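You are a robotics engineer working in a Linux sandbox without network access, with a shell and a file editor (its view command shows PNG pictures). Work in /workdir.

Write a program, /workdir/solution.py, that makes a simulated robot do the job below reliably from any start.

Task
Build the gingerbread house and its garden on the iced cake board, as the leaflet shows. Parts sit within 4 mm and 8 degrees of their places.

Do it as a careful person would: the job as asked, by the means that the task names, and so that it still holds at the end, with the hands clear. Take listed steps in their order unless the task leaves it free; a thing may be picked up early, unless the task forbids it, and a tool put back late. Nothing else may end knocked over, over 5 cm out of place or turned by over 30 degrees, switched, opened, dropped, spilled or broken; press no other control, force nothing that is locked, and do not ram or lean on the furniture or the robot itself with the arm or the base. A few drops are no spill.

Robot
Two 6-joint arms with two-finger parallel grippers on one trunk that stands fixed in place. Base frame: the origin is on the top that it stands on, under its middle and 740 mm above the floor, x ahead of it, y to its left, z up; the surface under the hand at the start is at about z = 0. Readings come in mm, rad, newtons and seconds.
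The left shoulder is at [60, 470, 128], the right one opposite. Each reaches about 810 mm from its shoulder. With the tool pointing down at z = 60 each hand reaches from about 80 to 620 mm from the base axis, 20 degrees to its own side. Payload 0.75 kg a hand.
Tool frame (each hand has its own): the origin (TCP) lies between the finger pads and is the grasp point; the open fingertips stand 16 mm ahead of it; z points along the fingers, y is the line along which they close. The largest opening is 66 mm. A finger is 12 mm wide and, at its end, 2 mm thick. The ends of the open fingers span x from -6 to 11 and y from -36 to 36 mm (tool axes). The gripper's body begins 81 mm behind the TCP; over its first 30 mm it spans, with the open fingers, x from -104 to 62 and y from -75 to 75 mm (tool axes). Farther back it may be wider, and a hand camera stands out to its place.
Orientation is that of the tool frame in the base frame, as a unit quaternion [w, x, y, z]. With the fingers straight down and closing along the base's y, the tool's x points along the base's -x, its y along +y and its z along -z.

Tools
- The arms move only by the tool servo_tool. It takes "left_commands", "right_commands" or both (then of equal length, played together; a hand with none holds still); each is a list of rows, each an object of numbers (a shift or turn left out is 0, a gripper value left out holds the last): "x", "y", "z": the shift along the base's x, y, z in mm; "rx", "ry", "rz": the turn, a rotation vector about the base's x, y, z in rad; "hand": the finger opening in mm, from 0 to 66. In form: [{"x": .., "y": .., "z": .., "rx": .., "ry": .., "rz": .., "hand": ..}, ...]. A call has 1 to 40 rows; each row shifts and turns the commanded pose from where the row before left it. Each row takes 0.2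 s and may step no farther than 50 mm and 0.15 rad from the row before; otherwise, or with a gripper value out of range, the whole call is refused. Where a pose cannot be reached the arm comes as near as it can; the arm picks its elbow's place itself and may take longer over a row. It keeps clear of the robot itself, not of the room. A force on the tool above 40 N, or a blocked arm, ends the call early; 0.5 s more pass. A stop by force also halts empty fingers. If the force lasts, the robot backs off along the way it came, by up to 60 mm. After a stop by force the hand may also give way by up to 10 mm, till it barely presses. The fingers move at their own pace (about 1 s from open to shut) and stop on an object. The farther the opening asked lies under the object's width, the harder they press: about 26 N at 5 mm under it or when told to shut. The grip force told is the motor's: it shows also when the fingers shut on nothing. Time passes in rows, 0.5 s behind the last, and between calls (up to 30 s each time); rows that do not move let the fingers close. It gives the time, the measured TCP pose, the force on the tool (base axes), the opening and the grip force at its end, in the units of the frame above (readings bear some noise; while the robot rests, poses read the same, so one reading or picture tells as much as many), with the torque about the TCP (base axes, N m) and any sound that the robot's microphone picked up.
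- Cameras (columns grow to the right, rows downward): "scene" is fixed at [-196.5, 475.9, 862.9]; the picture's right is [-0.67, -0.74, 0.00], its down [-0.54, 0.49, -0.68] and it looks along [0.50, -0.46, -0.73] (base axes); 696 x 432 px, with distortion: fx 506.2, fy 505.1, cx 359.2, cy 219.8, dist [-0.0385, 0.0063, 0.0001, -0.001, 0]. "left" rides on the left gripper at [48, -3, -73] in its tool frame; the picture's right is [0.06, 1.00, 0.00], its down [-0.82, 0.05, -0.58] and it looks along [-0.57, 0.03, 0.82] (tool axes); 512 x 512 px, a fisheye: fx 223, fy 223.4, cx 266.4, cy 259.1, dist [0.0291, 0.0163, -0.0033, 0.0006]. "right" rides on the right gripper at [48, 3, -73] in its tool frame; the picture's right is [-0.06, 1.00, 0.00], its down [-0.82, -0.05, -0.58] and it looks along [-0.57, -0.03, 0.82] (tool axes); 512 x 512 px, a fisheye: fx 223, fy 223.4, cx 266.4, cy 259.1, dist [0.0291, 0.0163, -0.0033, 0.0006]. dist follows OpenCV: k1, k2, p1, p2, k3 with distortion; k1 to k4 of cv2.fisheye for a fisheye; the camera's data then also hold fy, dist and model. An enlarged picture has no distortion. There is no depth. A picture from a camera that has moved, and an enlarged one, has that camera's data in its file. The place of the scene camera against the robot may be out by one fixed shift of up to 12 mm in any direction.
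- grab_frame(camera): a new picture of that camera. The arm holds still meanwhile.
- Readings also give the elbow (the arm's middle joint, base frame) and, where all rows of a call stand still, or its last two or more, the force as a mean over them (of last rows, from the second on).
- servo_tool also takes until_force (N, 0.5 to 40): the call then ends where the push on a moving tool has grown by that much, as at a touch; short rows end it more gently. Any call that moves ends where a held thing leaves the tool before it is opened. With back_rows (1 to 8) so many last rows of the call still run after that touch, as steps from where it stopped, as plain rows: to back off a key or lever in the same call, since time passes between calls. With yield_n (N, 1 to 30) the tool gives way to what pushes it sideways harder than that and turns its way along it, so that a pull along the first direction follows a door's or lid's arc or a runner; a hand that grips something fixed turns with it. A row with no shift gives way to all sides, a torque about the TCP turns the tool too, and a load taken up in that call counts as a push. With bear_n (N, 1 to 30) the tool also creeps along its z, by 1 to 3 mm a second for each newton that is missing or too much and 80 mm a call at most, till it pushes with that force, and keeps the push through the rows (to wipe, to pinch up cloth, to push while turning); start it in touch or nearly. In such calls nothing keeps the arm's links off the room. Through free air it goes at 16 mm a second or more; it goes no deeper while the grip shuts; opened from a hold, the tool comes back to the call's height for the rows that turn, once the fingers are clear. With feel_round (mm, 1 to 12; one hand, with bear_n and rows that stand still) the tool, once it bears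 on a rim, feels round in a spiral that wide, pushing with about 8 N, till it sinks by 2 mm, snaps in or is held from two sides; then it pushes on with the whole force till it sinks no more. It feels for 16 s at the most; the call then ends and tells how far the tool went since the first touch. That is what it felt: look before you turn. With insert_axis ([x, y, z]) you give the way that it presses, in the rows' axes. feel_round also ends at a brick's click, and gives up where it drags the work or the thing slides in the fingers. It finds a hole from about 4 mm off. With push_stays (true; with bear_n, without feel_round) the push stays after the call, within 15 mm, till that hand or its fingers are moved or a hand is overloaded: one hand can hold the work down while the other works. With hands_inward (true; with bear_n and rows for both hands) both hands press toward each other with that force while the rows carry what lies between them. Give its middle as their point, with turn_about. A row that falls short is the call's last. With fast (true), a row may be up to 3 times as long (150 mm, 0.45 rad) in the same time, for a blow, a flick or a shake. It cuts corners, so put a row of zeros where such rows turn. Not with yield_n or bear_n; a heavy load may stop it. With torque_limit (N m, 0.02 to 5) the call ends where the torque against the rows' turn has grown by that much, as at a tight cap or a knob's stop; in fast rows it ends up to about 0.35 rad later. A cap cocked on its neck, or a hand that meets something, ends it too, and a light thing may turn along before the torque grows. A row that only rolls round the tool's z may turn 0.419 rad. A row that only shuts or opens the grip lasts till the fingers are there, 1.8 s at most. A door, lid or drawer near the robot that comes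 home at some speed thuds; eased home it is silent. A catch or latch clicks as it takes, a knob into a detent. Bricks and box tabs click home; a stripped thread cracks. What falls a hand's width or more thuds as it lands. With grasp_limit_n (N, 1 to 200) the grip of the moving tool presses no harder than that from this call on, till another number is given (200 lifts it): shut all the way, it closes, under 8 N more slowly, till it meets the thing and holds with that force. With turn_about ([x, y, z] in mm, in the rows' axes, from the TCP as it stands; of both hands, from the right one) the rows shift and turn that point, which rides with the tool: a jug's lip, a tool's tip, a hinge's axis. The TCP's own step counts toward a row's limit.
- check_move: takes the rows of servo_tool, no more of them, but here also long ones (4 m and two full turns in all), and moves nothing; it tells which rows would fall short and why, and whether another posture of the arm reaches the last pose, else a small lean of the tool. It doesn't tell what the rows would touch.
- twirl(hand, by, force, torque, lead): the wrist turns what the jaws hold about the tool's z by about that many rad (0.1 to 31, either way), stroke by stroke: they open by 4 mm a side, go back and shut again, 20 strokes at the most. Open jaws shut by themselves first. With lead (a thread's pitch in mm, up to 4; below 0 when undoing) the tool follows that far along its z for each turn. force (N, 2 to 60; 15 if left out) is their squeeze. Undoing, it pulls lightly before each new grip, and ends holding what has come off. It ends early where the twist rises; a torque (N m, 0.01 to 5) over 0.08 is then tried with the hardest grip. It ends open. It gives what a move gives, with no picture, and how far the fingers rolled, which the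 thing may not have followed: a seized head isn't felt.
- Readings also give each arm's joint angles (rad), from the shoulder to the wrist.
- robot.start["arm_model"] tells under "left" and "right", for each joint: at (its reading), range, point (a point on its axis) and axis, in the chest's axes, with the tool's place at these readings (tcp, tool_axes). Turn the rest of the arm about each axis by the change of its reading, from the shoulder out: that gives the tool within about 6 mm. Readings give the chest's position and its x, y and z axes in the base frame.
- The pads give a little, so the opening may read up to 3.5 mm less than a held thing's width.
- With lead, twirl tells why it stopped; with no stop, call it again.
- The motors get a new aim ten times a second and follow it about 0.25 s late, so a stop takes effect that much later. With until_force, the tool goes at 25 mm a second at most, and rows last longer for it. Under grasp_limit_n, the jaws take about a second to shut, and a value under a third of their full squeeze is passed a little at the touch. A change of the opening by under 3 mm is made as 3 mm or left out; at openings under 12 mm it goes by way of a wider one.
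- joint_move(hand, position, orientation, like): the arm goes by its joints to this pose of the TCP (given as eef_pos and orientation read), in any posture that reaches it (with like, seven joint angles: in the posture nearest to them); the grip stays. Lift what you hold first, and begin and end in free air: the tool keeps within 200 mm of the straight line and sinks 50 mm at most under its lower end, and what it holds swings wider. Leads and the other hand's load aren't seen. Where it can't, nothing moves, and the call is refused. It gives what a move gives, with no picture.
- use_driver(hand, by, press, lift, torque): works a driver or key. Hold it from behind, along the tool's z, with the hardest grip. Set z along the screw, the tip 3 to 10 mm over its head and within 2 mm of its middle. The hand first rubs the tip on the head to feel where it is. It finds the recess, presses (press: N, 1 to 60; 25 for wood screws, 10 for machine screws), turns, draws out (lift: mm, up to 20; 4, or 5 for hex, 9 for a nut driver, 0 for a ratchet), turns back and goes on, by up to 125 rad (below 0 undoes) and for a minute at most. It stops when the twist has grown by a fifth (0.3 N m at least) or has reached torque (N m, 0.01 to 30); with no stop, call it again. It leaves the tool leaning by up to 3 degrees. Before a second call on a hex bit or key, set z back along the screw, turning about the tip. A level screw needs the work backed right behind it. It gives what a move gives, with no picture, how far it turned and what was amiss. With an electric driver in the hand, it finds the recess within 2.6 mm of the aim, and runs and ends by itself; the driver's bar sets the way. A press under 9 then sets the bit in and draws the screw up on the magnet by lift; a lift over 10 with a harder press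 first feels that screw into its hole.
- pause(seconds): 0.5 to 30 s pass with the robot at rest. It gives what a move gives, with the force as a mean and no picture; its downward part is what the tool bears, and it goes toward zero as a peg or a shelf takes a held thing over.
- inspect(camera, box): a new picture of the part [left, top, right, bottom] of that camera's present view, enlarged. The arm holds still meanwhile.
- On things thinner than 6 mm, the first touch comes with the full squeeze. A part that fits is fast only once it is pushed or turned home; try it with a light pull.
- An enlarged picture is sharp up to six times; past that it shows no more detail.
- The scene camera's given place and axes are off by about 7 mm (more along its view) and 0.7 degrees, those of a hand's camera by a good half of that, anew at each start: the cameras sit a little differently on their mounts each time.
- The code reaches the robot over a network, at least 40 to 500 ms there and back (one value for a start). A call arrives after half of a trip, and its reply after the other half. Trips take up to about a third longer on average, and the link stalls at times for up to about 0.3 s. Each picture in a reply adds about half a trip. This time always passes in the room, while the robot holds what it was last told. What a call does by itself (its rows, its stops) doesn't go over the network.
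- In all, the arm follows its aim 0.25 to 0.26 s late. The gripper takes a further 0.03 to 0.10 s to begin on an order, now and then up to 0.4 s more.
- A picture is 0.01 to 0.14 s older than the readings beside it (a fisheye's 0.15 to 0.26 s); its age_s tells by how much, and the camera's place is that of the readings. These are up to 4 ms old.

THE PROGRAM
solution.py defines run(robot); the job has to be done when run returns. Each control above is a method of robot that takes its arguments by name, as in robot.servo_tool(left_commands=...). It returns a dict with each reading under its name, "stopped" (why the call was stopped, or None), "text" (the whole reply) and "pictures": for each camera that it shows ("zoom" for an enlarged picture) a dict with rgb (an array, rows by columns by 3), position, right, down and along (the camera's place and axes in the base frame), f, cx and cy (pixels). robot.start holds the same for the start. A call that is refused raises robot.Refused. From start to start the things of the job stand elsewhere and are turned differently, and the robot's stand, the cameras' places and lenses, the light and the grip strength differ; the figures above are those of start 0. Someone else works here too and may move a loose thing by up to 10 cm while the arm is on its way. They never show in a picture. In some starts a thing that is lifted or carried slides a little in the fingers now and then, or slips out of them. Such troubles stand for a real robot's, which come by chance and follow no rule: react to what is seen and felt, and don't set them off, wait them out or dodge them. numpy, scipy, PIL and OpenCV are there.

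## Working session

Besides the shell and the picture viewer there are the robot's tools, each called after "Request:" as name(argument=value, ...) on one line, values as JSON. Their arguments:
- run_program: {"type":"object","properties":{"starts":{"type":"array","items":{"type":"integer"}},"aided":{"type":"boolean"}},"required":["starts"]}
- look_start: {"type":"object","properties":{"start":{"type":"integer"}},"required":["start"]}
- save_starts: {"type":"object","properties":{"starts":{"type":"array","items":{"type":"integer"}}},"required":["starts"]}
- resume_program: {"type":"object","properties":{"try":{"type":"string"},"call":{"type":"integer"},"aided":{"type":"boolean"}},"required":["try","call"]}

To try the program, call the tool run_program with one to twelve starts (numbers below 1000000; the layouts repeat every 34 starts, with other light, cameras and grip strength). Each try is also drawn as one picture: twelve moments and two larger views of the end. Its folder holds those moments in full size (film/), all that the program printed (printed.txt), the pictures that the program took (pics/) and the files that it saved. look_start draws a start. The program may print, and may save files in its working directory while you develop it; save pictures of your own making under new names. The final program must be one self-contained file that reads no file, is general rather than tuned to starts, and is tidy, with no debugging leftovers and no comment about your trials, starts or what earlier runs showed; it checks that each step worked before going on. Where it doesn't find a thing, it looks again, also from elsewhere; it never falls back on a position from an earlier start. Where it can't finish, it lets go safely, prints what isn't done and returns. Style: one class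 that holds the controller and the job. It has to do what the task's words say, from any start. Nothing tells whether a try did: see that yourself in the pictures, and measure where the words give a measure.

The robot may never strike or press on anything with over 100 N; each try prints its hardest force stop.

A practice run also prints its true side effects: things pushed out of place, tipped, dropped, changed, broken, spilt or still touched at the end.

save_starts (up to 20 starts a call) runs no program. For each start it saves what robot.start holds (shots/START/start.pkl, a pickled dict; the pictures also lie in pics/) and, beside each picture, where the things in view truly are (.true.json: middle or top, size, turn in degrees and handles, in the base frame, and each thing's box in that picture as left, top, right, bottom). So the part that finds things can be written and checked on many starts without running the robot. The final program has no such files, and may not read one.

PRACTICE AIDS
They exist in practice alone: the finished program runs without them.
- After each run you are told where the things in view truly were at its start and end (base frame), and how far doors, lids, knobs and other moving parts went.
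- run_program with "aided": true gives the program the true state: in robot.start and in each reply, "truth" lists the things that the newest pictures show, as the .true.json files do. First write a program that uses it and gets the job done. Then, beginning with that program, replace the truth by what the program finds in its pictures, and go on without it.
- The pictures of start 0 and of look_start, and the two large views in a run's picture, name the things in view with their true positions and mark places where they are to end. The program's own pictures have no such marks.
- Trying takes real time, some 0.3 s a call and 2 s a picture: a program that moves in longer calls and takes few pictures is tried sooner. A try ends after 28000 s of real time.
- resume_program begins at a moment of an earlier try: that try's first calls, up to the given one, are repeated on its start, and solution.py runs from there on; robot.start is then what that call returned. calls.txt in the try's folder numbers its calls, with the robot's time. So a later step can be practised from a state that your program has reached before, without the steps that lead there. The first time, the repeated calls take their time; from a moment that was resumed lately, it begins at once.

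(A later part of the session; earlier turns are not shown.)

```bash
cd /workdir && cat src/plan.py dev/devjob.py dev/main1.py dev/mk.sh dev/ed.py
```

```text
from kit import *

# ---------------------------------------------------------------- choosing grasps

UP = np.array([0, 0, 1.0])
OTHER_HAND = {'left': 'right', 'right': 'left'}
STAND_OFF, HAND_OVER_COST = 40.0, 3.0
FINGER_POINTS = np.vstack([block((-1.8, 3.2, 8.2), [0.7], [15]), block((-5, 2, 10), (1, 5), [6]),
                           block((-11, 13), [7], [-10]), block((-30, 31), [15], [-45])])
GROUND = solid((OTHER, [block((-150, 150), (-150, 150), (-10, 0))]))


def hand_at(T, width):
    """The gripper's bodies at the tool pose T."""
    return [placed(body, T @ frame((0, y, 0), np.eye(3))) for body, y in zip(FINGERS + [PALM], (width / 2, -width / 2, 0))]


def raised(T, height, up=UP):
    return frame(height * up, np.eye(3)) @ T


def backed(T, length):
    return T @ frame((0, 0, -length), np.eye(3))


def stand_off(T, width, things):
    """How far a hand has to draw back from the tool pose T to be well clear of things."""
    return next((back for back in (STAND_OFF, 52, 64) if clearance(hand_at(backed(T, back), width), things, 13, 13) >= 13), 76)


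def grasps(sort):
    """All tool poses, in the frame of a sort of part, at which the fingers can close on it, with their costs."""
    if sort.grasps is None:
        turns = np.array([pose(pitch=a) @ pose(yaw=b) @ pose(*-PINCH) for a in range(0, 360, 15) for b in (0, 180)])
        T = np.array([line.T @ turns for line in sort.lines]).reshape(-1, 4, 4)
        lines = [line for line in sort.lines for _ in turns]
        steps = np.arange(0, 40, 2.0)
        behind = (T[:, None] @ np.c_[PINCH - steps[:, None] * [0, 0, 1], np.ones(len(steps))][..., None])[..., :3, 0]
        depth = ((distances(sort.body, behind.reshape(-1, 3), 1) < 0).reshape(len(T), -1) * steps).max(1)
        extra, eye = (depth - 14).clip(0) / 8 + (8 - depth).clip(0) / 4, (T @ (48, 0, -73, 1))[:, 2]
        sort.grasps = [changed(line, T=T[k], cost=line.cost + extra[k], fits=None) for k, line in enumerate(lines)
                       if depth[k] <= 22 and eye[k] > line.eye]
    return sort.grasps


def fits(sort, grasp):
    """Whether the hand gets round the part, and shuts on it, without meeting it anywhere else."""
    if grasp.fits is None:
        part = [placed(sort.body, np.eye(4))]
        stages = [(0, grasp.width + 2)] + [(back, grasp.opening) for back in (0, 15)]
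        grasp.fits = all(clearance(hand_at(backed(grasp.T, back), width), part, 1, 0.7) >= 0.7 for back, width in stages)
    return grasp.fits


def strain(sort, part, tools, postures):
    """The cost of holding a part with the tool poses: by their tilt, the part's leverage, the joints' limits and the stretch."""
    lever = (tools @ np.r_[PINCH, 1] - part @ np.r_[sort.centre, 1])[..., :2]
    room = np.min([leeway(q) for q in postures], axis=0)
    tilt = np.degrees(np.arccos(np.clip(-tools[..., 2, 2], -1, 1)))
    cost = (tilt / 40) ** 2 + np.hypot(1, np.linalg.norm(lever, axis=-1) / 10) - 1 + ((8 - room).clip(0) / 5) ** 2
    return np.where(room > 1, cost + ((52 - np.degrees(postures[0][..., 2])).clip(0) / 8) ** 2, np.inf)


def crowding(room):
    return np.where(room >= 1.5, (8 - room) ** 2 / 14 + 2 * np.maximum(3.5 - room, 0) ** 2, np.inf)


def station(sort, part, rise, things, joints, choices, cost):
    """A pose at which a part is taken or left along the straight way rise, with each hand's costs there.

    How near the hand comes to other things is at first judged by a few points of its fingers."""
    tools = part @ np.array([grasp.T for grasp in choices])
    ways = (tools, raised(tools, 1, rise), backed(tools, STAND_OFF))
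    costs = {hand: cost + strain(sort, part, tools, [joints(hand, T) for T in ways]) for hand in SIDE}
    live = np.nonzero(np.isfinite(np.minimum(*costs.values())))[0]
    spans = np.array([(0, choices[k].opening / 2, 0) for k in live]).reshape(-1, 1, 3)
    points = np.concatenate([(FINGER_POINTS + spans) * [1, side, 1] for side in (1, -1)], 1)
    points = (points @ tools[live, :3, :3].transpose(0, 2, 1) + tools[live, None, :3, 3]).reshape(-1, 3)
    room = np.full(len(choices), 8.0)
    for thing in things:
        apart = distances(thing.body, carry(inverse(thing.T), points), 8).reshape(len(live), 2 * len(FINGER_POINTS))
        room[live] = np.minimum(room[live], apart.min(1))
    costs = {hand: costs[hand] + crowding(room) for hand in SIDE}
    return Record(sort=sort, part=part, rise=rise, things=things, choices=choices, costs=costs, room=room, checked=set())


def check_station(place, k):
    """Puts right a station's costs by how near the whole hand comes to other things; gives what that adds."""
    if k in place.checked:
        return 0.0
    grasp, room = place.choices[k], place.room[k]
    T = place.part @ grasp.T
    stages = [(backed(T, back), grasp.opening) for back in (0, 15, STAND_OFF)]
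    stages += [(raised(T, share, place.rise), grasp.width) for share in (0, 1 / 3, 2 / 3, 1)]
    for T, width in stages:
        room = clearance(hand_at(T, width), place.things, room, 1.5) if room >= 1.5 else room
    more = crowding(room) - crowding(place.room[k]) if room >= 1.5 and fits(place.sort, grasp) else np.inf
    place.checked.add(k)
    for costs in place.costs.values():
        costs[k] += more
    return more


MID_AIR = np.array([pose(270, 0, 275, yaw, roll=roll) @ pose(pitch=pitch) for yaw in range(0, 360, 20)
                    for roll in (0, 45, 90, -45, -90) for pitch in range(0, 360, 20)])
HAND_BALLS = np.array([(3, 0, 11, 7), (0, 0, -12, 13), (0, 0, -48, 29), (42, 0, -86, 16), (-67, 0, -115, 32)])


def meeting(sort, giver, given, taken, things, joints):
    """The cost and the part's pose for a hand-over from the giver's grasp to the other hand's."""
    room = 10.0
    for back in (0, 15):
        for a, b in ((given, taken), (taken, given)):
            room = clearance(hand_at(backed(a.T, back), a.opening), hand_at(b.T, b.width), room, 4)
            if room < 4:
                return np.inf, None
    poses = MID_AIR @ frame(-(given.T[:3, 3] + taken.T[:3, 3]) / 2, np.eye(3))
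    poses = poses[np.argsort(-SIDE[giver] * (poses @ (given.T[:, 2] - taken.T[:, 2]))[:, 1])[:400]]
    pairs = ((giver, given), (OTHER_HAND[giver], taken))
    costs = sum(strain(sort, poses, poses @ grasp.T, [joints(hand, backed(poses @ grasp.T, back)) for back in (0, 60)])
                for hand, grasp in pairs) / 2
    for k in np.argsort(costs)[:4]:
        bodies = [body for _, grasp in pairs for body in hand_at(poses[k] @ grasp.T, grasp.opening)]
        if np.isfinite(costs[k]) and clearance(bodies + [placed(sort.body, poses[k])], things, 20, 20) >= 20:
            return HAND_OVER_COST + costs[k] + (10 - room) ** 2 / 16, poses[k]
    return np.inf, None


def hand_over_bounds(tools):
    """For each two grasps, about the least that a hand-over between them costs."""
    balls = (tools @ np.c_[HAND_BALLS[:, :3], np.ones(len(HAND_BALLS))].T)[:, :3].transpose(2, 0, 1)
    room = np.full((len(tools), len(tools)), 10.0)
    for a, first in zip(balls, HAND_BALLS[:, 3]):
        for b, second in zip(balls, HAND_BALLS[:, 3]):
            room = np.minimum(room, cdist(a, b) - first - second)
    facing = tools[:, :3, 2] @ tools[:, :3, 2].T
    return np.where((room > 2) & (facing < 0.4), HAND_OVER_COST + 1.5 - facing + (10 - room) ** 2 / 16, np.inf)


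def plan_route(sort, source, goals, things, joints, held=None, shunned=()):
    """The cheapest way of a part from its source, or from the (hand, grasp) that holds it, to one of the goals.

    The source is (pose, rise), goals are (pose, rise, cost); grasps like the shunned ones cost more. Gives the legs, each with a hand,
    its grasp and the part's pose at its end, which is a hand-over in mid-air on all but the last; none if there is no way.
    The graph of grasps begins with hopeful costs; those on its best path are worked out till that path holds."""
    choices = grasps(sort) + ([held[1]] if held else [])
    places = [station(sort, T, rise, things, joints, choices, cost) for T, rise, cost in goals]
    ground = placed(GROUND, pose(*source[0][:2, 3], carry(source[0], sort.body.corners)[:, 2].min()))
    start = station(sort, *source, things + [ground], joints, choices, 0)
    own, swaps, met = np.array([grasp.cost for grasp in choices]), None, {}
    tools = np.array([grasp.T for grasp in choices])
    for T in shunned:
        own += 1.5 * (((tools * T)[:, :3, :3].sum((1, 2)) > 2.85) & (np.linalg.norm((tools - T)[:, :3, 3], axis=1) < 14))
    if held:
        start.costs = {hand: np.r_[np.full(len(own) - 1, np.inf), 0 if hand == held[0] else np.inf] for hand in SIDE}
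        start.checked = {len(own) - 1}
    best, route = np.inf, []
    for patience in np.arange(0, 8, 0.01):
        paths = []
        for hand in SIDE:
            reached, trail = start.costs[hand] + own, []
            while len(trail) < 4:
                ends = reached + np.array([place.costs[hand] for place in places])
                paths.append((ends.min(), hand, *np.unravel_index(ends.argmin(), ends.shape), trail))
                live = np.nonzero(reached + HAND_OVER_COST + 2 < min(path[0] for path in paths))[0]
                if not len(live):
                    break
                swaps = swaps or dict(zip(SIDE, np.tile(hand_over_bounds(tools), (2, 1, 1))))
                steps = reached[live, None] + swaps[hand][live]
                reached, trail, hand = steps.min(0) + own, trail + [live[steps.argmin(0)]], OTHER_HAND[hand]
        bound, hand, goal, k, trail = min(paths, key=lambda path: path[0])
        if best <= bound + patience:
            break
        legs = [Record(hand=hand, k=k, end=places[goal].part)]
        for earlier in trail[::-1]:
            legs.insert(0, Record(hand=OTHER_HAND[legs[0].hand], k=earlier[legs[0].k]))
        cost = bound + check_station(start, legs[0].k) + check_station(places[goal], k)
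        for leg in legs[1:]:
            own[leg.k] += 0 if fits(sort, choices[leg.k]) else np.inf
            cost += 0 if np.isfinite(own[leg.k]) else np.inf
        for leg, later in zip(legs, legs[1:]):
            key = (leg.hand, leg.k, later.k)
            if key not in met and np.isfinite(cost):
                more, met[key] = meeting(sort, leg.hand, choices[leg.k], choices[later.k], things, joints)
                cost, swaps[leg.hand][key[1:]] = cost + more - swaps[leg.hand][key[1:]], more
            leg.end = met.get(key)
        if cost < best:
            best, route = cost, [Record(hand=leg.hand, grasp=choices[leg.k], end=leg.end, cost=cost) for leg in legs]
    return route


# ---------------------------------------------------------------- ways through the air, and places to look from

JOINT_LEVERS = np.array([650.0, 650.0, 500.0, 260.0, 300.0, 130.0])
REST = {hand: backward(hand, pose(330, -385 * side, 265) @ DOWN) for hand, side in SIDE.items()}


def lifted(q, height):
    """A posture in which the shoulder alone has raised the tool by about height."""
    return q - [0, height / 550, 0, 0, 0, 0]


def find_way(hand, start, end, bodies, things, margin, detours=0):
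    """Postures from start to end between which bodies(q), the arm and its load, keep clear of things; or None.

    Beside the usual ways over the top it may try so many more postures near either end."""
    def room(q):
        return clearance(bodies(q), things, 40.0)

    def passable(a, b):
        length, done = np.linalg.norm((b - a) * JOINT_LEVERS), 0.0
        while done < length:
            q = a + (b - a) * done / length
            need = min(margin, *(least + 0.1 * np.linalg.norm((q - tip) * JOINT_LEVERS) for tip, least, _ in tips))
            spare = room(q) - need
            if spare < 0 or leeway(q) < min(0, *(slack - 0.5 for _, _, slack in tips)):
                return False
            done += spare + max(need, 0) / 2 + 2
        return True

    tips = [(q, room(q) - 1.5, leeway(q)) for q in (start, end)]
    nodes = [start, end, REST[hand], lifted(REST[hand], 90)]
    for q in (start, end):
        nodes += [lifted(q, height) for height in (40, 90, 160, 240)]
        nodes += [backward(hand, move(forward(hand, q), 60)) for move in (backed, raised)]
        nodes += [np.r_[lifted(q, 160)[:3], REST[hand][3:5], q[5]], np.r_[REST[hand][:3], q[3:]]]
        nodes += [np.r_[q[0], -0.05, elbow, q[3:]] for elbow in (1.5, 1.9)]
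        nodes += list(lifted(q, 30) + np.random.default_rng(0).normal(size=(detours, 6)) * 35 / JOINT_LEVERS)
    lengths = cdist(nodes * JOINT_LEVERS, nodes * JOINT_LEVERS) + 40
    good = set()
    while True:
        total, before = dijkstra(lengths, indices=0, return_predecessors=True)
        if not np.isfinite(total[1]):
            return None
        path = [1]
        while path[0] != 0:
            path.insert(0, before[path[0]])
        for a, b in sorted(set(zip(path, path[1:])) - good):
            if not passable(nodes[a], nodes[b]):
                lengths[a, b] = lengths[b, a] = np.inf
                break
            good.add((a, b))
        else:
            return [nodes[k] for k in path[1:]]


def sighting(eye, target, mount, slants):
    """Tool poses whose camera lies at eye and sees the target beside the fingers, slant degrees off their way."""
    way = target - eye
    facing = pose(*eye, np.degrees(np.arctan2(way[1], way[0])), np.degrees(np.arccos(unit(way)[2])))
    return np.array([facing @ pose(yaw=spin) @ pose(pitch=slant) @ pose(*-mount[:3, 3])
                     for slant in slants for spin in range(0, 360, 30)])


def vantage_points(marks, things, other=None):
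    """Places around some marks, best first by how near and unhidden they are, and by what they add to another hand's view."""
    centre = marks.mean(0)
    ways = np.array([pose(yaw=around, pitch=-up)[:3, 0] for up in (15, 28, 42, 58, 75) for around in range(0, 360, 15)])
    free = np.array([first_met(things, mark, ways)[0] for mark in marks])
    worth = np.where(ways[:, 2] < 0.3, 0.8, 1.0)
    if other:
        worth *= 0.1 + np.linalg.norm(np.cross(ways, unit(other.camera.T[:3, 3] - centre)), axis=1) ** 2
        worth *= 0.6 + 0.4 * np.abs(ways @ other.tool.T[:3, 1])
    places = [((free[:, k] > reach).mean() ** 2 * share / np.sqrt(reach), k, reach)
              for k, share in enumerate(worth) for reach in (170, 220, 280, 350)]
    return [centre + ways[k] * reach for score, k, reach in sorted(places, reverse=True) if score > 0.002]
import pickle,time,traceback,os
NAMES={'gingerbread wall':'wall','gingerbread roof':'roof','split-top tree biscuit':'split-top tree','pointed tree biscuit':'pointed tree','gingerbread fence':'fence','candy cane':'cane','chocolate door biscuit':'door'}
class Count:
    def __init__(s,robot): s.r=robot; s.start=robot.start; s.Refused=robot.Refused; s.n=0; s.pics=0; s.last=robot.start; s.truth=robot.start.get('truth'); s.rows=[]
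    def __getattr__(s,n):
        def f(**k):
            r=getattr(s.r,n)(**k); s.n+=1; s.pics+=bool(r.get('pictures')); s.last=r
            if r.get('pictures'): s.truth=r.get('truth')
            s.rows.append((n,k,{a:(b if a!='pictures' else {c:{x:y for x,y in p.items() if x!='rgb'} for c,p in (b or {}).items()}) for a,b in r.items() if a!='text'}))
            return r
        return f
LOG=open('log.txt','w'); T0=time.time()
import faulthandler,signal
def watchdog(seconds):
    faulthandler.dump_traceback_later(seconds+30,exit=True,file=LOG)
    def ring(*a): raise KeyboardInterrupt('watchdog')
    try: signal.signal(signal.SIGALRM,ring); signal.alarm(seconds)
    except ValueError: pass
np.set_printoptions(precision=2,suppress=True,linewidth=200,legacy='1.25')
def say(self,*a):
    if a[0]=='text':
        a=[l for l in a[1] if l.strip()]
        if not a: return
    print('[%d %ds]'%(self.robot.n,time.time()-T0),*a,file=LOG,flush=True)
def name_of(self,t): return getattr(t,'name','board' if t is self.board else 'finger')
def versus(self,thing):
    """belief minus truth of a part's middle, both taken against the board"""
    tr=self.robot.truth or []; b=[t for t in tr if 'board' in t['name']]
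    if b: self.true_board=b[0]
    if not hasattr(thing,'sort') or not hasattr(self,'true_board'): return ''
    B=pose(*self.true_board['centre'][:2],0,self.true_board['yaw']); me=carry(inverse(self.board.T)@thing.T,thing.body.middle)
    c=[(carry(inverse(B),t['centre']),t) for t in tr if NAMES.get(t['name'],t['name'])==thing.name]
    if not c: return ''
    p,t=min(c,key=lambda x:np.linalg.norm(x[0]-me))
    return 'err %s %.1f'%((me-p).round(1),(heading(inverse(self.board.T)@thing.T)-t['yaw']+self.true_board['yaw']+90)%180-90)
def seen(self,views,thing,quality,lines,before):
    g=gap(before,thing.T); 
    self.say('  see',''.join(v.hand.name[0] for v in views),name_of(self,thing),'q%.2f'%quality,['%d/%d %.2f'%(l.found.sum(),len(l.found),np.median(np.abs(l.offsets[l.found])) if l.found.any() else 9) for l in lines],'moved',g[:3].round(1),np.degrees(g[3:]).round(1),versus(self,thing))
    for v in views:
        if getattr(v,'im',None) is None: v.im=np.ascontiguousarray(v.raw[:,:,::-1])
        ls=[l for l in lines if l.view is v] or [outline(v,thing,self.in_sight(v.hand))]
        for l in ls:
            if not len(l.points): continue
            for k,p in enumerate(in_picture(l)[0]):
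                ok=hasattr(l,'found') and l.found[k]
                cv2.circle(v.im,tuple(np.round(p*16).astype(int)),14,(0,220,0) if ok else (255,0,255) if lines else (0,0,255),-1,cv2.LINE_AA,4)
        cv2.imwrite('v%04d%s.jpg'%(v.n,v.hand.name[0]),v.im)
Builder.say=say; Builder.seen=seen
def trace(self): LOG.write(''.join(traceback.format_exc().splitlines(True)[-9:]))
def dump_survey(self,views,guessed):
    self.say('SURVEY',len(views),'views',len(guessed),'found')
    pickle.dump(dict(views=[dict(raw=v.raw,read=v.read,T=v.T,model=v.model,f=v.f,fy=v.fy,cx=v.cx,cy=v.cy,dist=v.dist,tint=v.hand.tint) for v in views],
        things=[(t.name,t.T,t.found) for t in [self.board]+self.parts],found=[([n for n,k in self.kinds.items() if k is g.sort][0],g.T) for g in guessed]),open('survey%d.pkl'%self.robot.n,'wb'))
Builder.trace=trace; Builder.dump_survey=dump_survey
_way=Builder.way_to
def way_to(self,hand,q,m=14.,d=0):
    w=_way(self,hand,q,m,d)
    if w is None:
        ob=self.obstacles(hand); self.say('NOWAY',m,hand.name,np.degrees(hand.aim).round(),np.degrees(q).round(),[(round(float(leeway(x))),round(clearance(self.bodies(hand,x),ob,40),1)) for x in (hand.aim,q)])
        pickle.dump(dict(hand=hand.name,a=hand.aim,b=q,things=[placed(t.body,t.T) for t in ob],off=hand.arm.local,width=hand.width,load=hand.load and placed(hand.load.body,hand.load.local)),open('noway%d.pkl'%self.robot.n,'wb'))
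    return w
Builder.way_to=way_to

import io
def known_of(b):
    K={id(b.robot):('robot',),id(ROOM):('g','ROOM'),id(UNSEEN):('g','UNSEEN'),id(PALM):('g','PALM'),id(b.kinds):('kinds',),id(b.board.body):('board',),id(FINGERS[0]):('f',0),id(FINGERS[1]):('f',1)}
    for n,k in b.kinds.items(): K[id(k)]=('sort',n); K[id(k.body)]=('body',n); K[id(k.holder)]=('holder',n)
    K.pop(id(None),None)
    for v in b.belief.views:
        for a in ('raw','rgb','masks','im'):
            if hasattr(v,a): K[id(getattr(v,a))]=('none',)
    for t in b.belief.nodes: K[id(t.rates)]=('none',)
    return K
def snap(b,name):
    K=known_of(b)
    class P(pickle.Pickler):
        def persistent_id(s,o): return K.get(id(o))
    os.makedirs('snap',exist_ok=True)
    with open('snap/%s.pkl'%name,'wb') as f: P(f).dump(dict(b.__dict__))
_pic=Builder.picture
def picture(self,hand,points=None):
    v=_pic(self,hand,points); v.n=self.robot.n; v.tint=white_of(v.raw) if hand.tint is None else hand.tint; snap(self,'%04d'%v.n); return v
Builder.picture=picture
def run(robot):
    watchdog(LIMIT); pickle.dump(dict(robot.start),open('start.pkl','wb')); robot=Count(robot); b=Builder(robot)
    if ONLY: LEAFLET[:]=[x for x in LEAFLET if x.name in ONLY]
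    try: b.build()
    except BaseException as e:
        traceback.print_exc(file=LOG); print('FAILED',repr(e))
    import resource
    print(sum(p.goal is not None for p in b.parts),'placed',robot.n,'calls',robot.pics,'pics',round(time.time()-T0),'s',resource.getrusage(0).ru_maxrss//1024,'MB'); LOG.flush(); signal.alarm(0); pickle.dump(robot.rows,open('rows.pkl','wb'))
LIMIT=4000
ONLY=None
#!/bin/bash
# mk.sh files... -> solution.py
cd /workdir; cat src/geo.py src/vision.py src/arm.py src/world.py src/kit.py src/plan.py $(ls src/find.py 2>/dev/null) src/job.py "$@" | grep -v -E '^from (geo|vision|arm|kit|find|plan|world|job) import' > solution.py
def sub(f,a,b):
    s=open('/workdir/'+f).read(); assert s.count(a)==1,(f,a,s.count(a)); open('/workdir/'+f,'w').write(s.replace(a,b))
def between(f,a,b,new):
    """replace from a (inclusive) to b (exclusive)"""
    s=open('/workdir/'+f).read(); assert s.count(a)==1,(f,a,s.count(a)); i=s.index(a); j=s.index(b,i) if b else len(s); open('/workdir/'+f,'w').write(s[:i]+new+s[j:])
```

```bash
cd /workdir && cat src/find.py dev/drops.py
```

```text
from kit import *
from world import *

# ---------------------------------------------------------------- finding things anywhere on the table
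# The space over the table is cut into cells. Each colour's hull tells how many pictures show that colour at a cell.

CELL, CORNER, CELLS = 3.0, np.array([30.0, -570.0, 0.0]), np.array([150, 380, 46])


TRACE = [] #DEV


def cue(view, colour):
    """A colour's likeness with the gaps that icing, stripes and gloss leave in it closed, but not those that show wood."""
    if ('cue', colour) not in view.masks:
        r, g, b = np.moveaxis(view.rgb + 6, -1, 0)
        mask = np.float32(ramp(likeness(view, colour) * (ramp(np.log(r / g), 0.12, 0.3) if colour == STRIPED else 1), 0.1, 0.5))
        size = {BLUE: 3, WHITE: 1, GINGER: 9, YELLOW: 9}.get(colour, 5)
        closed = cv2.morphologyEx(mask, cv2.MORPH_CLOSE, cv2.getStructuringElement(cv2.MORPH_ELLIPSE, (size, size)))
        if colour in (GINGER, COCOA):
            closed = cv2.dilate(closed, np.ones((5, 5))) * ramp(cv2.blur(np.log(g * g / r / b), (2, 2)), 0.12, 0.02)
        view.masks['cue', colour] = np.float32(np.maximum(mask, closed) * (1 - cue(view, RED) if colour == GINGER else 1))
    return view.masks['cue', colour]


def fixed(view):
    """A hand camera's picture, taken to lie where it now is believed to, with the cells that it shows beside the fingers."""
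    fingers = cv2.dilate(np.uint8(likeness(view, BLACK) > 0.3), np.ones((7, 7), np.uint8))
    rows, columns = np.indices(fingers.shape) - np.array([view.cy, view.cx])[:, None, None]
    clear = ((rows < -60) | (fingers == 0)) & (rows < 85) & (np.hypot(rows, columns) < 250)
    layer = np.indices((1, *CELLS[1:])).reshape(3, -1).T * CELL + CORNER + CELL / 2
    cells, pixels = [], []
    for k in range(CELLS[0]):
        local = carry(inverse(view.T), layer + [k * CELL, 0, 0]).astype(np.float32)
        reach = np.linalg.norm(local, axis=1)
        near = np.nonzero((reach < 480) & (local[:, 2] > 0.43 * reach))[0]
        at = project(view, local[near]).round().astype(np.int32).clip(0, 511) @ np.int32([1, 512])
        shown = clear.ravel()[at]
        cells.append(np.int32(near[shown] + k * len(layer)))
        pixels.append(at[shown])
    return pinned(view, clear=clear, cells=np.concatenate(cells), pixels=np.concatenate(pixels), masks={})


def covered(view, things, but=()):
    """Which pixels some things cover, but for their pieces of some colours."""
    picture = np.zeros((512, 512), np.uint8)
    for thing in things:
        for cloud, colour in zip(thing.body.clouds, thing.body.colours):
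            local = carry(inverse(view.T) @ thing.T, cloud)
            if colour not in but and (local[:, 2] > 0.1 * np.linalg.norm(local, axis=1)).all():
                cv2.fillConvexPoly(picture, cv2.convexHull((16 * project(view, local)).astype(np.int32)), 1, shift=4)
    return picture


def explain(views, things):
    """Marks the pixels that show known things; the board's are left out, as a part may have come to lie on it."""
    for view in views:
        view.known = cv2.dilate(covered(view, things, (WHITE, BLUE)), np.ones((5, 5), np.uint8)) > 0


def hull(views, colour):
    """For each cell, how far the pictures agree that it has a colour; those in which known things hide it count little."""
    shown, seen = np.zeros(CELLS.prod(), np.float32), np.full(CELLS.prod(), 0.5, np.float32)
    for view in views:
        shown[view.cells] += (cue(view, colour) * np.where(view.known, 0.15, 1)).ravel()[view.pixels]
        seen[view.cells] += np.where(view.known, 0.3, 1).ravel()[view.pixels]
    return (shown / seen).reshape(CELLS) ** 2


def template(body, colours, T, floor, count=90):
    """For each colour, weighted points within a body's pieces of it and just around them; the body rests at T, over floor."""
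    rng, marks = np.random.default_rng(0), {}
    for colour in colours:
        own = solid((colour, [cloud for cloud, each in zip(body.clouds, body.colours) if each == colour]))
        points = own.middle + (own.half + 9) * rng.uniform(-1, 1, (int(np.prod(own.half + 9) / 3), 3))
        points = points[carry(T, points)[:, 2] > floor]
        apart = distances(own, points, 9)
        within, around = points[apart < -0.5][:count], points[(apart > 4) & (apart < 8)][:count]
        weights = np.repeat([1 / max(len(within), 1), -0.7 / len(around)], [len(within), len(around)])
        marks[colour] = carry(T, np.r_[within, around]), np.float32(weights)
    return marks


def sweep(hulls, marks, levels, yaws, area):
    """For each yaw, how well and where in an area a template best matches the hulls; it may stand on several levels."""
    middle = next(iter(marks.values()))[0].mean(0) * [1, 1, 0]
    strides, spots = np.array([CELLS[1] * CELLS[2], CELLS[2], 1]), np.argwhere(area)
    for yaw in yaws:
        scores = 0
        for colour, (points, weights) in marks.items():
            steps = np.floor(carry(pose(CELL / 2, CELL / 2, 0, yaw), points - middle) / CELL).astype(int) @ strides
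            cells = (spots @ strides[:2])[:, None] + steps
            scores += np.array([hulls[colour].take(cells + int(level / CELL), mode='clip') @ weights for level in levels])
        level, spot = np.unravel_index(scores.argmax(), scores.shape)
        yield scores.max(), pose(*CORNER[:2] + (spots[spot] + 0.5) * CELL, levels[level], yaw) @ pose(*-middle)


def find_board(views, body):
    """Where the board's blue rails and sockets show best in some pictures."""
    explain(views, [])
    shares = cv2.GaussianBlur(hull(views, BLUE), (0, 0), 0.8)
    blue = cv2.GaussianBlur(shares[:, :, int((ICING + 8) / CELL)], (0, 0), 30)
    marks = template(body, [BLUE], np.eye(4), ICING + 4, 150)
    return max(sweep({BLUE: shares}, marks, [0], range(0, 360, 3), blue > 0.75 * blue.max()), key=lambda match: match[0])[1]


def upright_or_flat(hulls, sorts, area, count=8):
    """The likeliest parts that stand or lie in an area of the hulls, each sort and way of resting in its different turns."""
    found = []
    for sort in sorts:
        for k, rest in enumerate(sort.rests):
            holder = sort.holder if k == 0 else None
            sort.templates[k] = sort.templates.get(k) or template(sort.far, sort.colours, rest, 13 if holder else 1)
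            yaws = range(0, 360 // len(sort.twins) if k == 0 else 360, 5)
            scores, poses = zip(*sweep(hulls, sort.templates[k], [TRAY] if holder else range(0, 13, 3), yaws, area))
            for j in np.argsort(scores)[::-1]:
                if scores[j] >= max(scores[(j + step) % len(scores)] for step in range(-8, 9)):
                    found.append(Record(score=scores[j] * (1.2 if k == 0 else 1), sort=sort, T=poses[j] @ rest, holder=holder))
    return sorted(found, key=lambda guess: -guess.score)[:count]


def tumbled(hulls, sort, area, count=8):
    """The likeliest poses of a part that has come to lie any way round, at any height, in an area of the hulls."""
    rng, marks = np.random.default_rng(0), template(sort.far, sort.colours, pose(*-sort.centre), -np.inf)
    mass = (hulls[sort.colours[0]][area] ** 3).ravel() + 1e-9
    cells = np.argwhere(np.broadcast_to(area[..., None], CELLS))
    turns = Rotation.random(20000, random_state=0)
    places = mass @ (CORNER + CELL * (cells + 0.5)) / mass.sum() + rng.normal(size=(len(turns), 3)) * 7
    for size in (8, 6, 4, 3, 2, 1.5):
        axes = turns.as_matrix().transpose(0, 2, 1)
        scores = ((sort.far.corners - sort.centre) @ axes[..., 2].T + places[:, 2]).min(0).clip(None, 0) / 30
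        for colour, (points, weights) in marks.items():
            at = ((points @ axes + (places - CORNER)[:, None]) / CELL).astype(np.int32).clip(0, CELLS - 1)
            scores += hulls[colour][at[..., 0], at[..., 1], at[..., 2]] @ weights
        kept = np.zeros(0, int)
        for k in np.argsort(-scores)[:1500]:
            if len(kept) < 12 * size and (np.einsum('nij,ij->n', axes[kept], axes[k]) < 2.8).all():
                kept = np.r_[kept, k]
        found = [Record(score=scores[k], sort=sort, T=frame(places[k], axes[k].T) @ pose(*-sort.centre), holder=None) for k in kept]
        kept = np.repeat(kept, 60)
        jolts = size * rng.normal(size=(len(kept), 6)) * (np.arange(len(kept)) % 60 > 0)[:, None]
        turns, places = Rotation.from_rotvec(jolts[:, 3:] / 45) * turns[kept], places[kept] + jolts[:, :3] / 2
    return found[:count]


def bodies_of(guess):
    return [placed(body, guess.T) for body in (guess.sort.far, guess.holder) if body]


def fit_guess(views, guess, known):
    """Moves a guessed part to where its outline best fits the pictures."""
    trial, part = on_trial(guess.sort.far, guess.T, spread(3, 3, 2, 1.5, 1.5, 3) if guess.holder else spread(4, 4, 4, 4, 4, 6))
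    pairs = [(view, part, [part] + bodies_of(guess)[1:] + known) for view in views
             if np.linalg.norm(view.T[:3, 3] - part.T[:3, 3]) < 480 and covered(view, [part])[view.clear].any()]
    shift(trial, search(trial, pairs, 300)[0])
    return weigh_guess(views, guess, T=part.T)


def weigh_guess(views, guess, **changes):
    """A changed guess, with its size in pixels and a count of how many more of them it explains than it contradicts."""
    guess = changed(guess, gain=0.0, size=0, **changes)
    things = bodies_of(guess)
    for view in views:
        rows, columns = np.nonzero(covered(view, things[:1]) & view.clear & ~view.known)
        if len(rows) and np.linalg.norm(view.T[:3, 3] - guess.T[:3, 3]) < 480:
            colours = first_met(things, view.T[:3, 3], unproject(view, np.c_[columns, rows]) @ view.T[:3, :3].T)[1]
            for colour in guess.sort.colours:
                guess.gain += (cue(view, colour)[rows, columns][colours == colour] - 0.4).sum()
                guess.size += (colours == colour).sum()
    return guess


def best_guess(views, hulls, sorts, area, known, astray):
    """The part, of one of the sorts, that best explains what the pictures show in an area."""
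    def best_of(guesses):
        return max(guesses, key=lambda guess: guess.gain)

    best = best_of(fit_guess(views, guess, known) for guess in upright_or_flat(hulls, sorts, area))
    others = tumbled(hulls, astray, area) if any(sort is astray for sort in sorts) else []
    if best.sort.body.half[0] < 20:
        others += [changed(best, T=pose(*best.T[:3, 3], yaw) @ pose(*-best.T[:3, 3]) @ best.T) for yaw in range(0, 180, 30)]
    others = [fit_guess(views, fit_guess(views, guess, known), known) for guess in others]
    best = best_of([changed(best, gain=best.gain * (1.1 if best.holder else 1))] + others)
    return best_of(weigh_guess(views, best, sort=sort, T=best.T @ pose(yaw=yaw)) for sort in sorts for yaw in (0, 180))


def borne_out(views, guesses, known):
    """Those of some guesses that the pictures agree with."""
    explain(views, known)
    fitted = [fit_guess(views, guess, known + [body for other in guesses if other is not guess for body in bodies_of(other)])
              for guess in guesses]
    TRACE.append(fitted) #DEV
    return [changed(guess, sure=True) for guess in fitted if guess.gain > max(60, 0.3 * guess.size)]


def missing(wanted, found):
    """The sorts in the list wanted that no part is found for."""
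    return [sort for k, sort in enumerate(wanted)
            if sum(each is sort for each in wanted[:k]) >= sum(guess.sort is sort for guess in found)]


def find_parts(views, wanted, known, expected=(), astray=None):
    """Looks for one part of each sort in the list wanted, beside known things; gives those found, with their poses.

    Some are expected where they were seen before. Parts of the sort astray may lie any way round."""
    found, doubtful = borne_out(views, expected, known), []
    places = np.moveaxis(np.indices(CELLS[:2]), 0, -1)
    for colour in (GINGER, GREEN, COCOA, STRIPED, YELLOW):
        open_places = CORNER[0] + CELL * places[..., 0] < LEAFLET_FOOT - 18
        for _ in range(sum(sort.colours[0] == colour for sort in missing(wanted, found)) + 6):
            sorts = list({id(sort): sort for sort in missing(wanted, found) if sort.colours[0] == colour}.values())
            if not sorts:
                break
            things = known + [body for guess in found for body in bodies_of(guess)]
            explain(views, things)
            hulls = {each: hull(views, each) for each in {each for sort in sorts for each in sort.colours}}
            mass = cv2.GaussianBlur((hulls[colour] ** 2).sum(2), (0, 0), 3) * open_places
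            apart = CELL * np.linalg.norm(places - np.unravel_index(mass.argmax(), mass.shape), axis=-1)
            best = best_guess(views, hulls, sorts, apart < max(sort.body.half.max() for sort in sorts), things, astray)
            TRACE.append((colour, mass.max(), CORNER[:2] + CELL * np.array(np.unravel_index(mass.argmax(), mass.shape)), best)) #DEV
            likely = best.score > 0.15 and best.gain > 60 and carry(best.T, best.sort.centre)[0] < LEAFLET_FOOT
            best.sure = likely and (best.score > 0.5 or best.gain > 1000)
            if best.sure:
                found.append(best)
            else:
                open_places &= apart > 30
                doubtful += [best] if likely else []
        for view in views:
            view.masks.clear()
    for guess in sorted(doubtful, key=lambda guess: -guess.gain):
        found += [guess] if any(sort is guess.sort for sort in missing(wanted, found)) else []
    return found
# dev only: opens the fingers once on chosen parts, to practise finding fallen parts
GROUPS=[('window gable','doorway gable','wall','roof','chimney'),('door','split-top tree','pointed tree'),('fence','lollipop','cane')]
_put=Builder.put; _drive=Builder.drive; _lift=Builder.lift; _build=Builder.build
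DROP=Record(mode=None,done=set(),rng=None,lifted=False)
def build(self):
    M={102: [309.4, -340.0, 237.3, 290.4, -3.8, 212.9], 103: [296.3, -194.5, 305.7, 351.3, 48.9, 212.3], 104: [315.8, -274.4, 319.2, 352.8, 34.9, 212.2], 105: [367.8, -317.7, 276.3, 353.5, 29.2, 211.4], 106: [302.2, -289.7, 333.5, 353.9, 27.7, 212.9], 107: [388.8, -320.1, 257.7, 347.9, 69.7, 242.8]}; n=min(M,key=lambda k:np.abs(np.r_[self.robot.start['right_eef_pos'],self.robot.start['left_eef_pos']]-M[k]).sum())
    DROP.rng=np.random.default_rng(n); g=GROUPS[n%3]; DROP.n=n; self.say('GROUP',n,g)
    Builder.do_steps=lambda s:all([s.part_at(x) or s.attempt(x.name,s.put,x) for x in LEAFLET if x.name in g])
    Builder.look_over=lambda s:None
    return _build(self)
def put(self,step):
    k=[x is step for x in LEAFLET].index(True)
    if k not in DROP.done:
        DROP.done.add(k); DROP.lifted=False
        DROP.mode=None if k in ((0,2,5),(1,3,6))[DROP.n%2] else DROP.rng.choice(['lift','early','early','late'])
    return _put(self,step)
def drop(self,hand):
    self.say('DROP',hand.load.name,DROP.mode,hand.load.T[:3,3].round()); DROP.mode=None
    self.robot.servo_tool(**{hand.name+'_commands':[{'hand':min(hand.width+10.,66.)},{'x':0.},{'x':0.}]})
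    r=self.robot.servo_tool(**{hand.name+'_commands':[{'hand':0.},{'x':0.}]},grasp_limit_n=GRIP_FORCE); self.note(r,hand)
    self.say('after drop',hand.width,r['text'].count('thud'))
    for each in self.hands.values(): each.command,each.aim=None,each.arm.q
    raise RuntimeError('induced drop')
def lift(self,hand):
    _lift(self,hand); DROP.lifted=True
    if DROP.mode=='lift': drop(self,hand)
def drive(self,hand,postures):
    if DROP.lifted and hand.load and len(postures)>6 and DROP.mode in('early','late'):
        if DROP.mode=='early': _drive(self,hand,postures[:4]); drop(self,hand)
        elif self.tool_at(hand,postures[-1])[2,3]<215 and np.linalg.norm(self.tool_at(hand,postures[-1])[:2,3]-self.board.T[:2,3])<190:
            _drive(self,hand,postures[:-3]); drop(self,hand)
    _drive(self,hand,postures)
Builder.build=build; Builder.put=put; Builder.lift=lift; Builder.drive=drive
```

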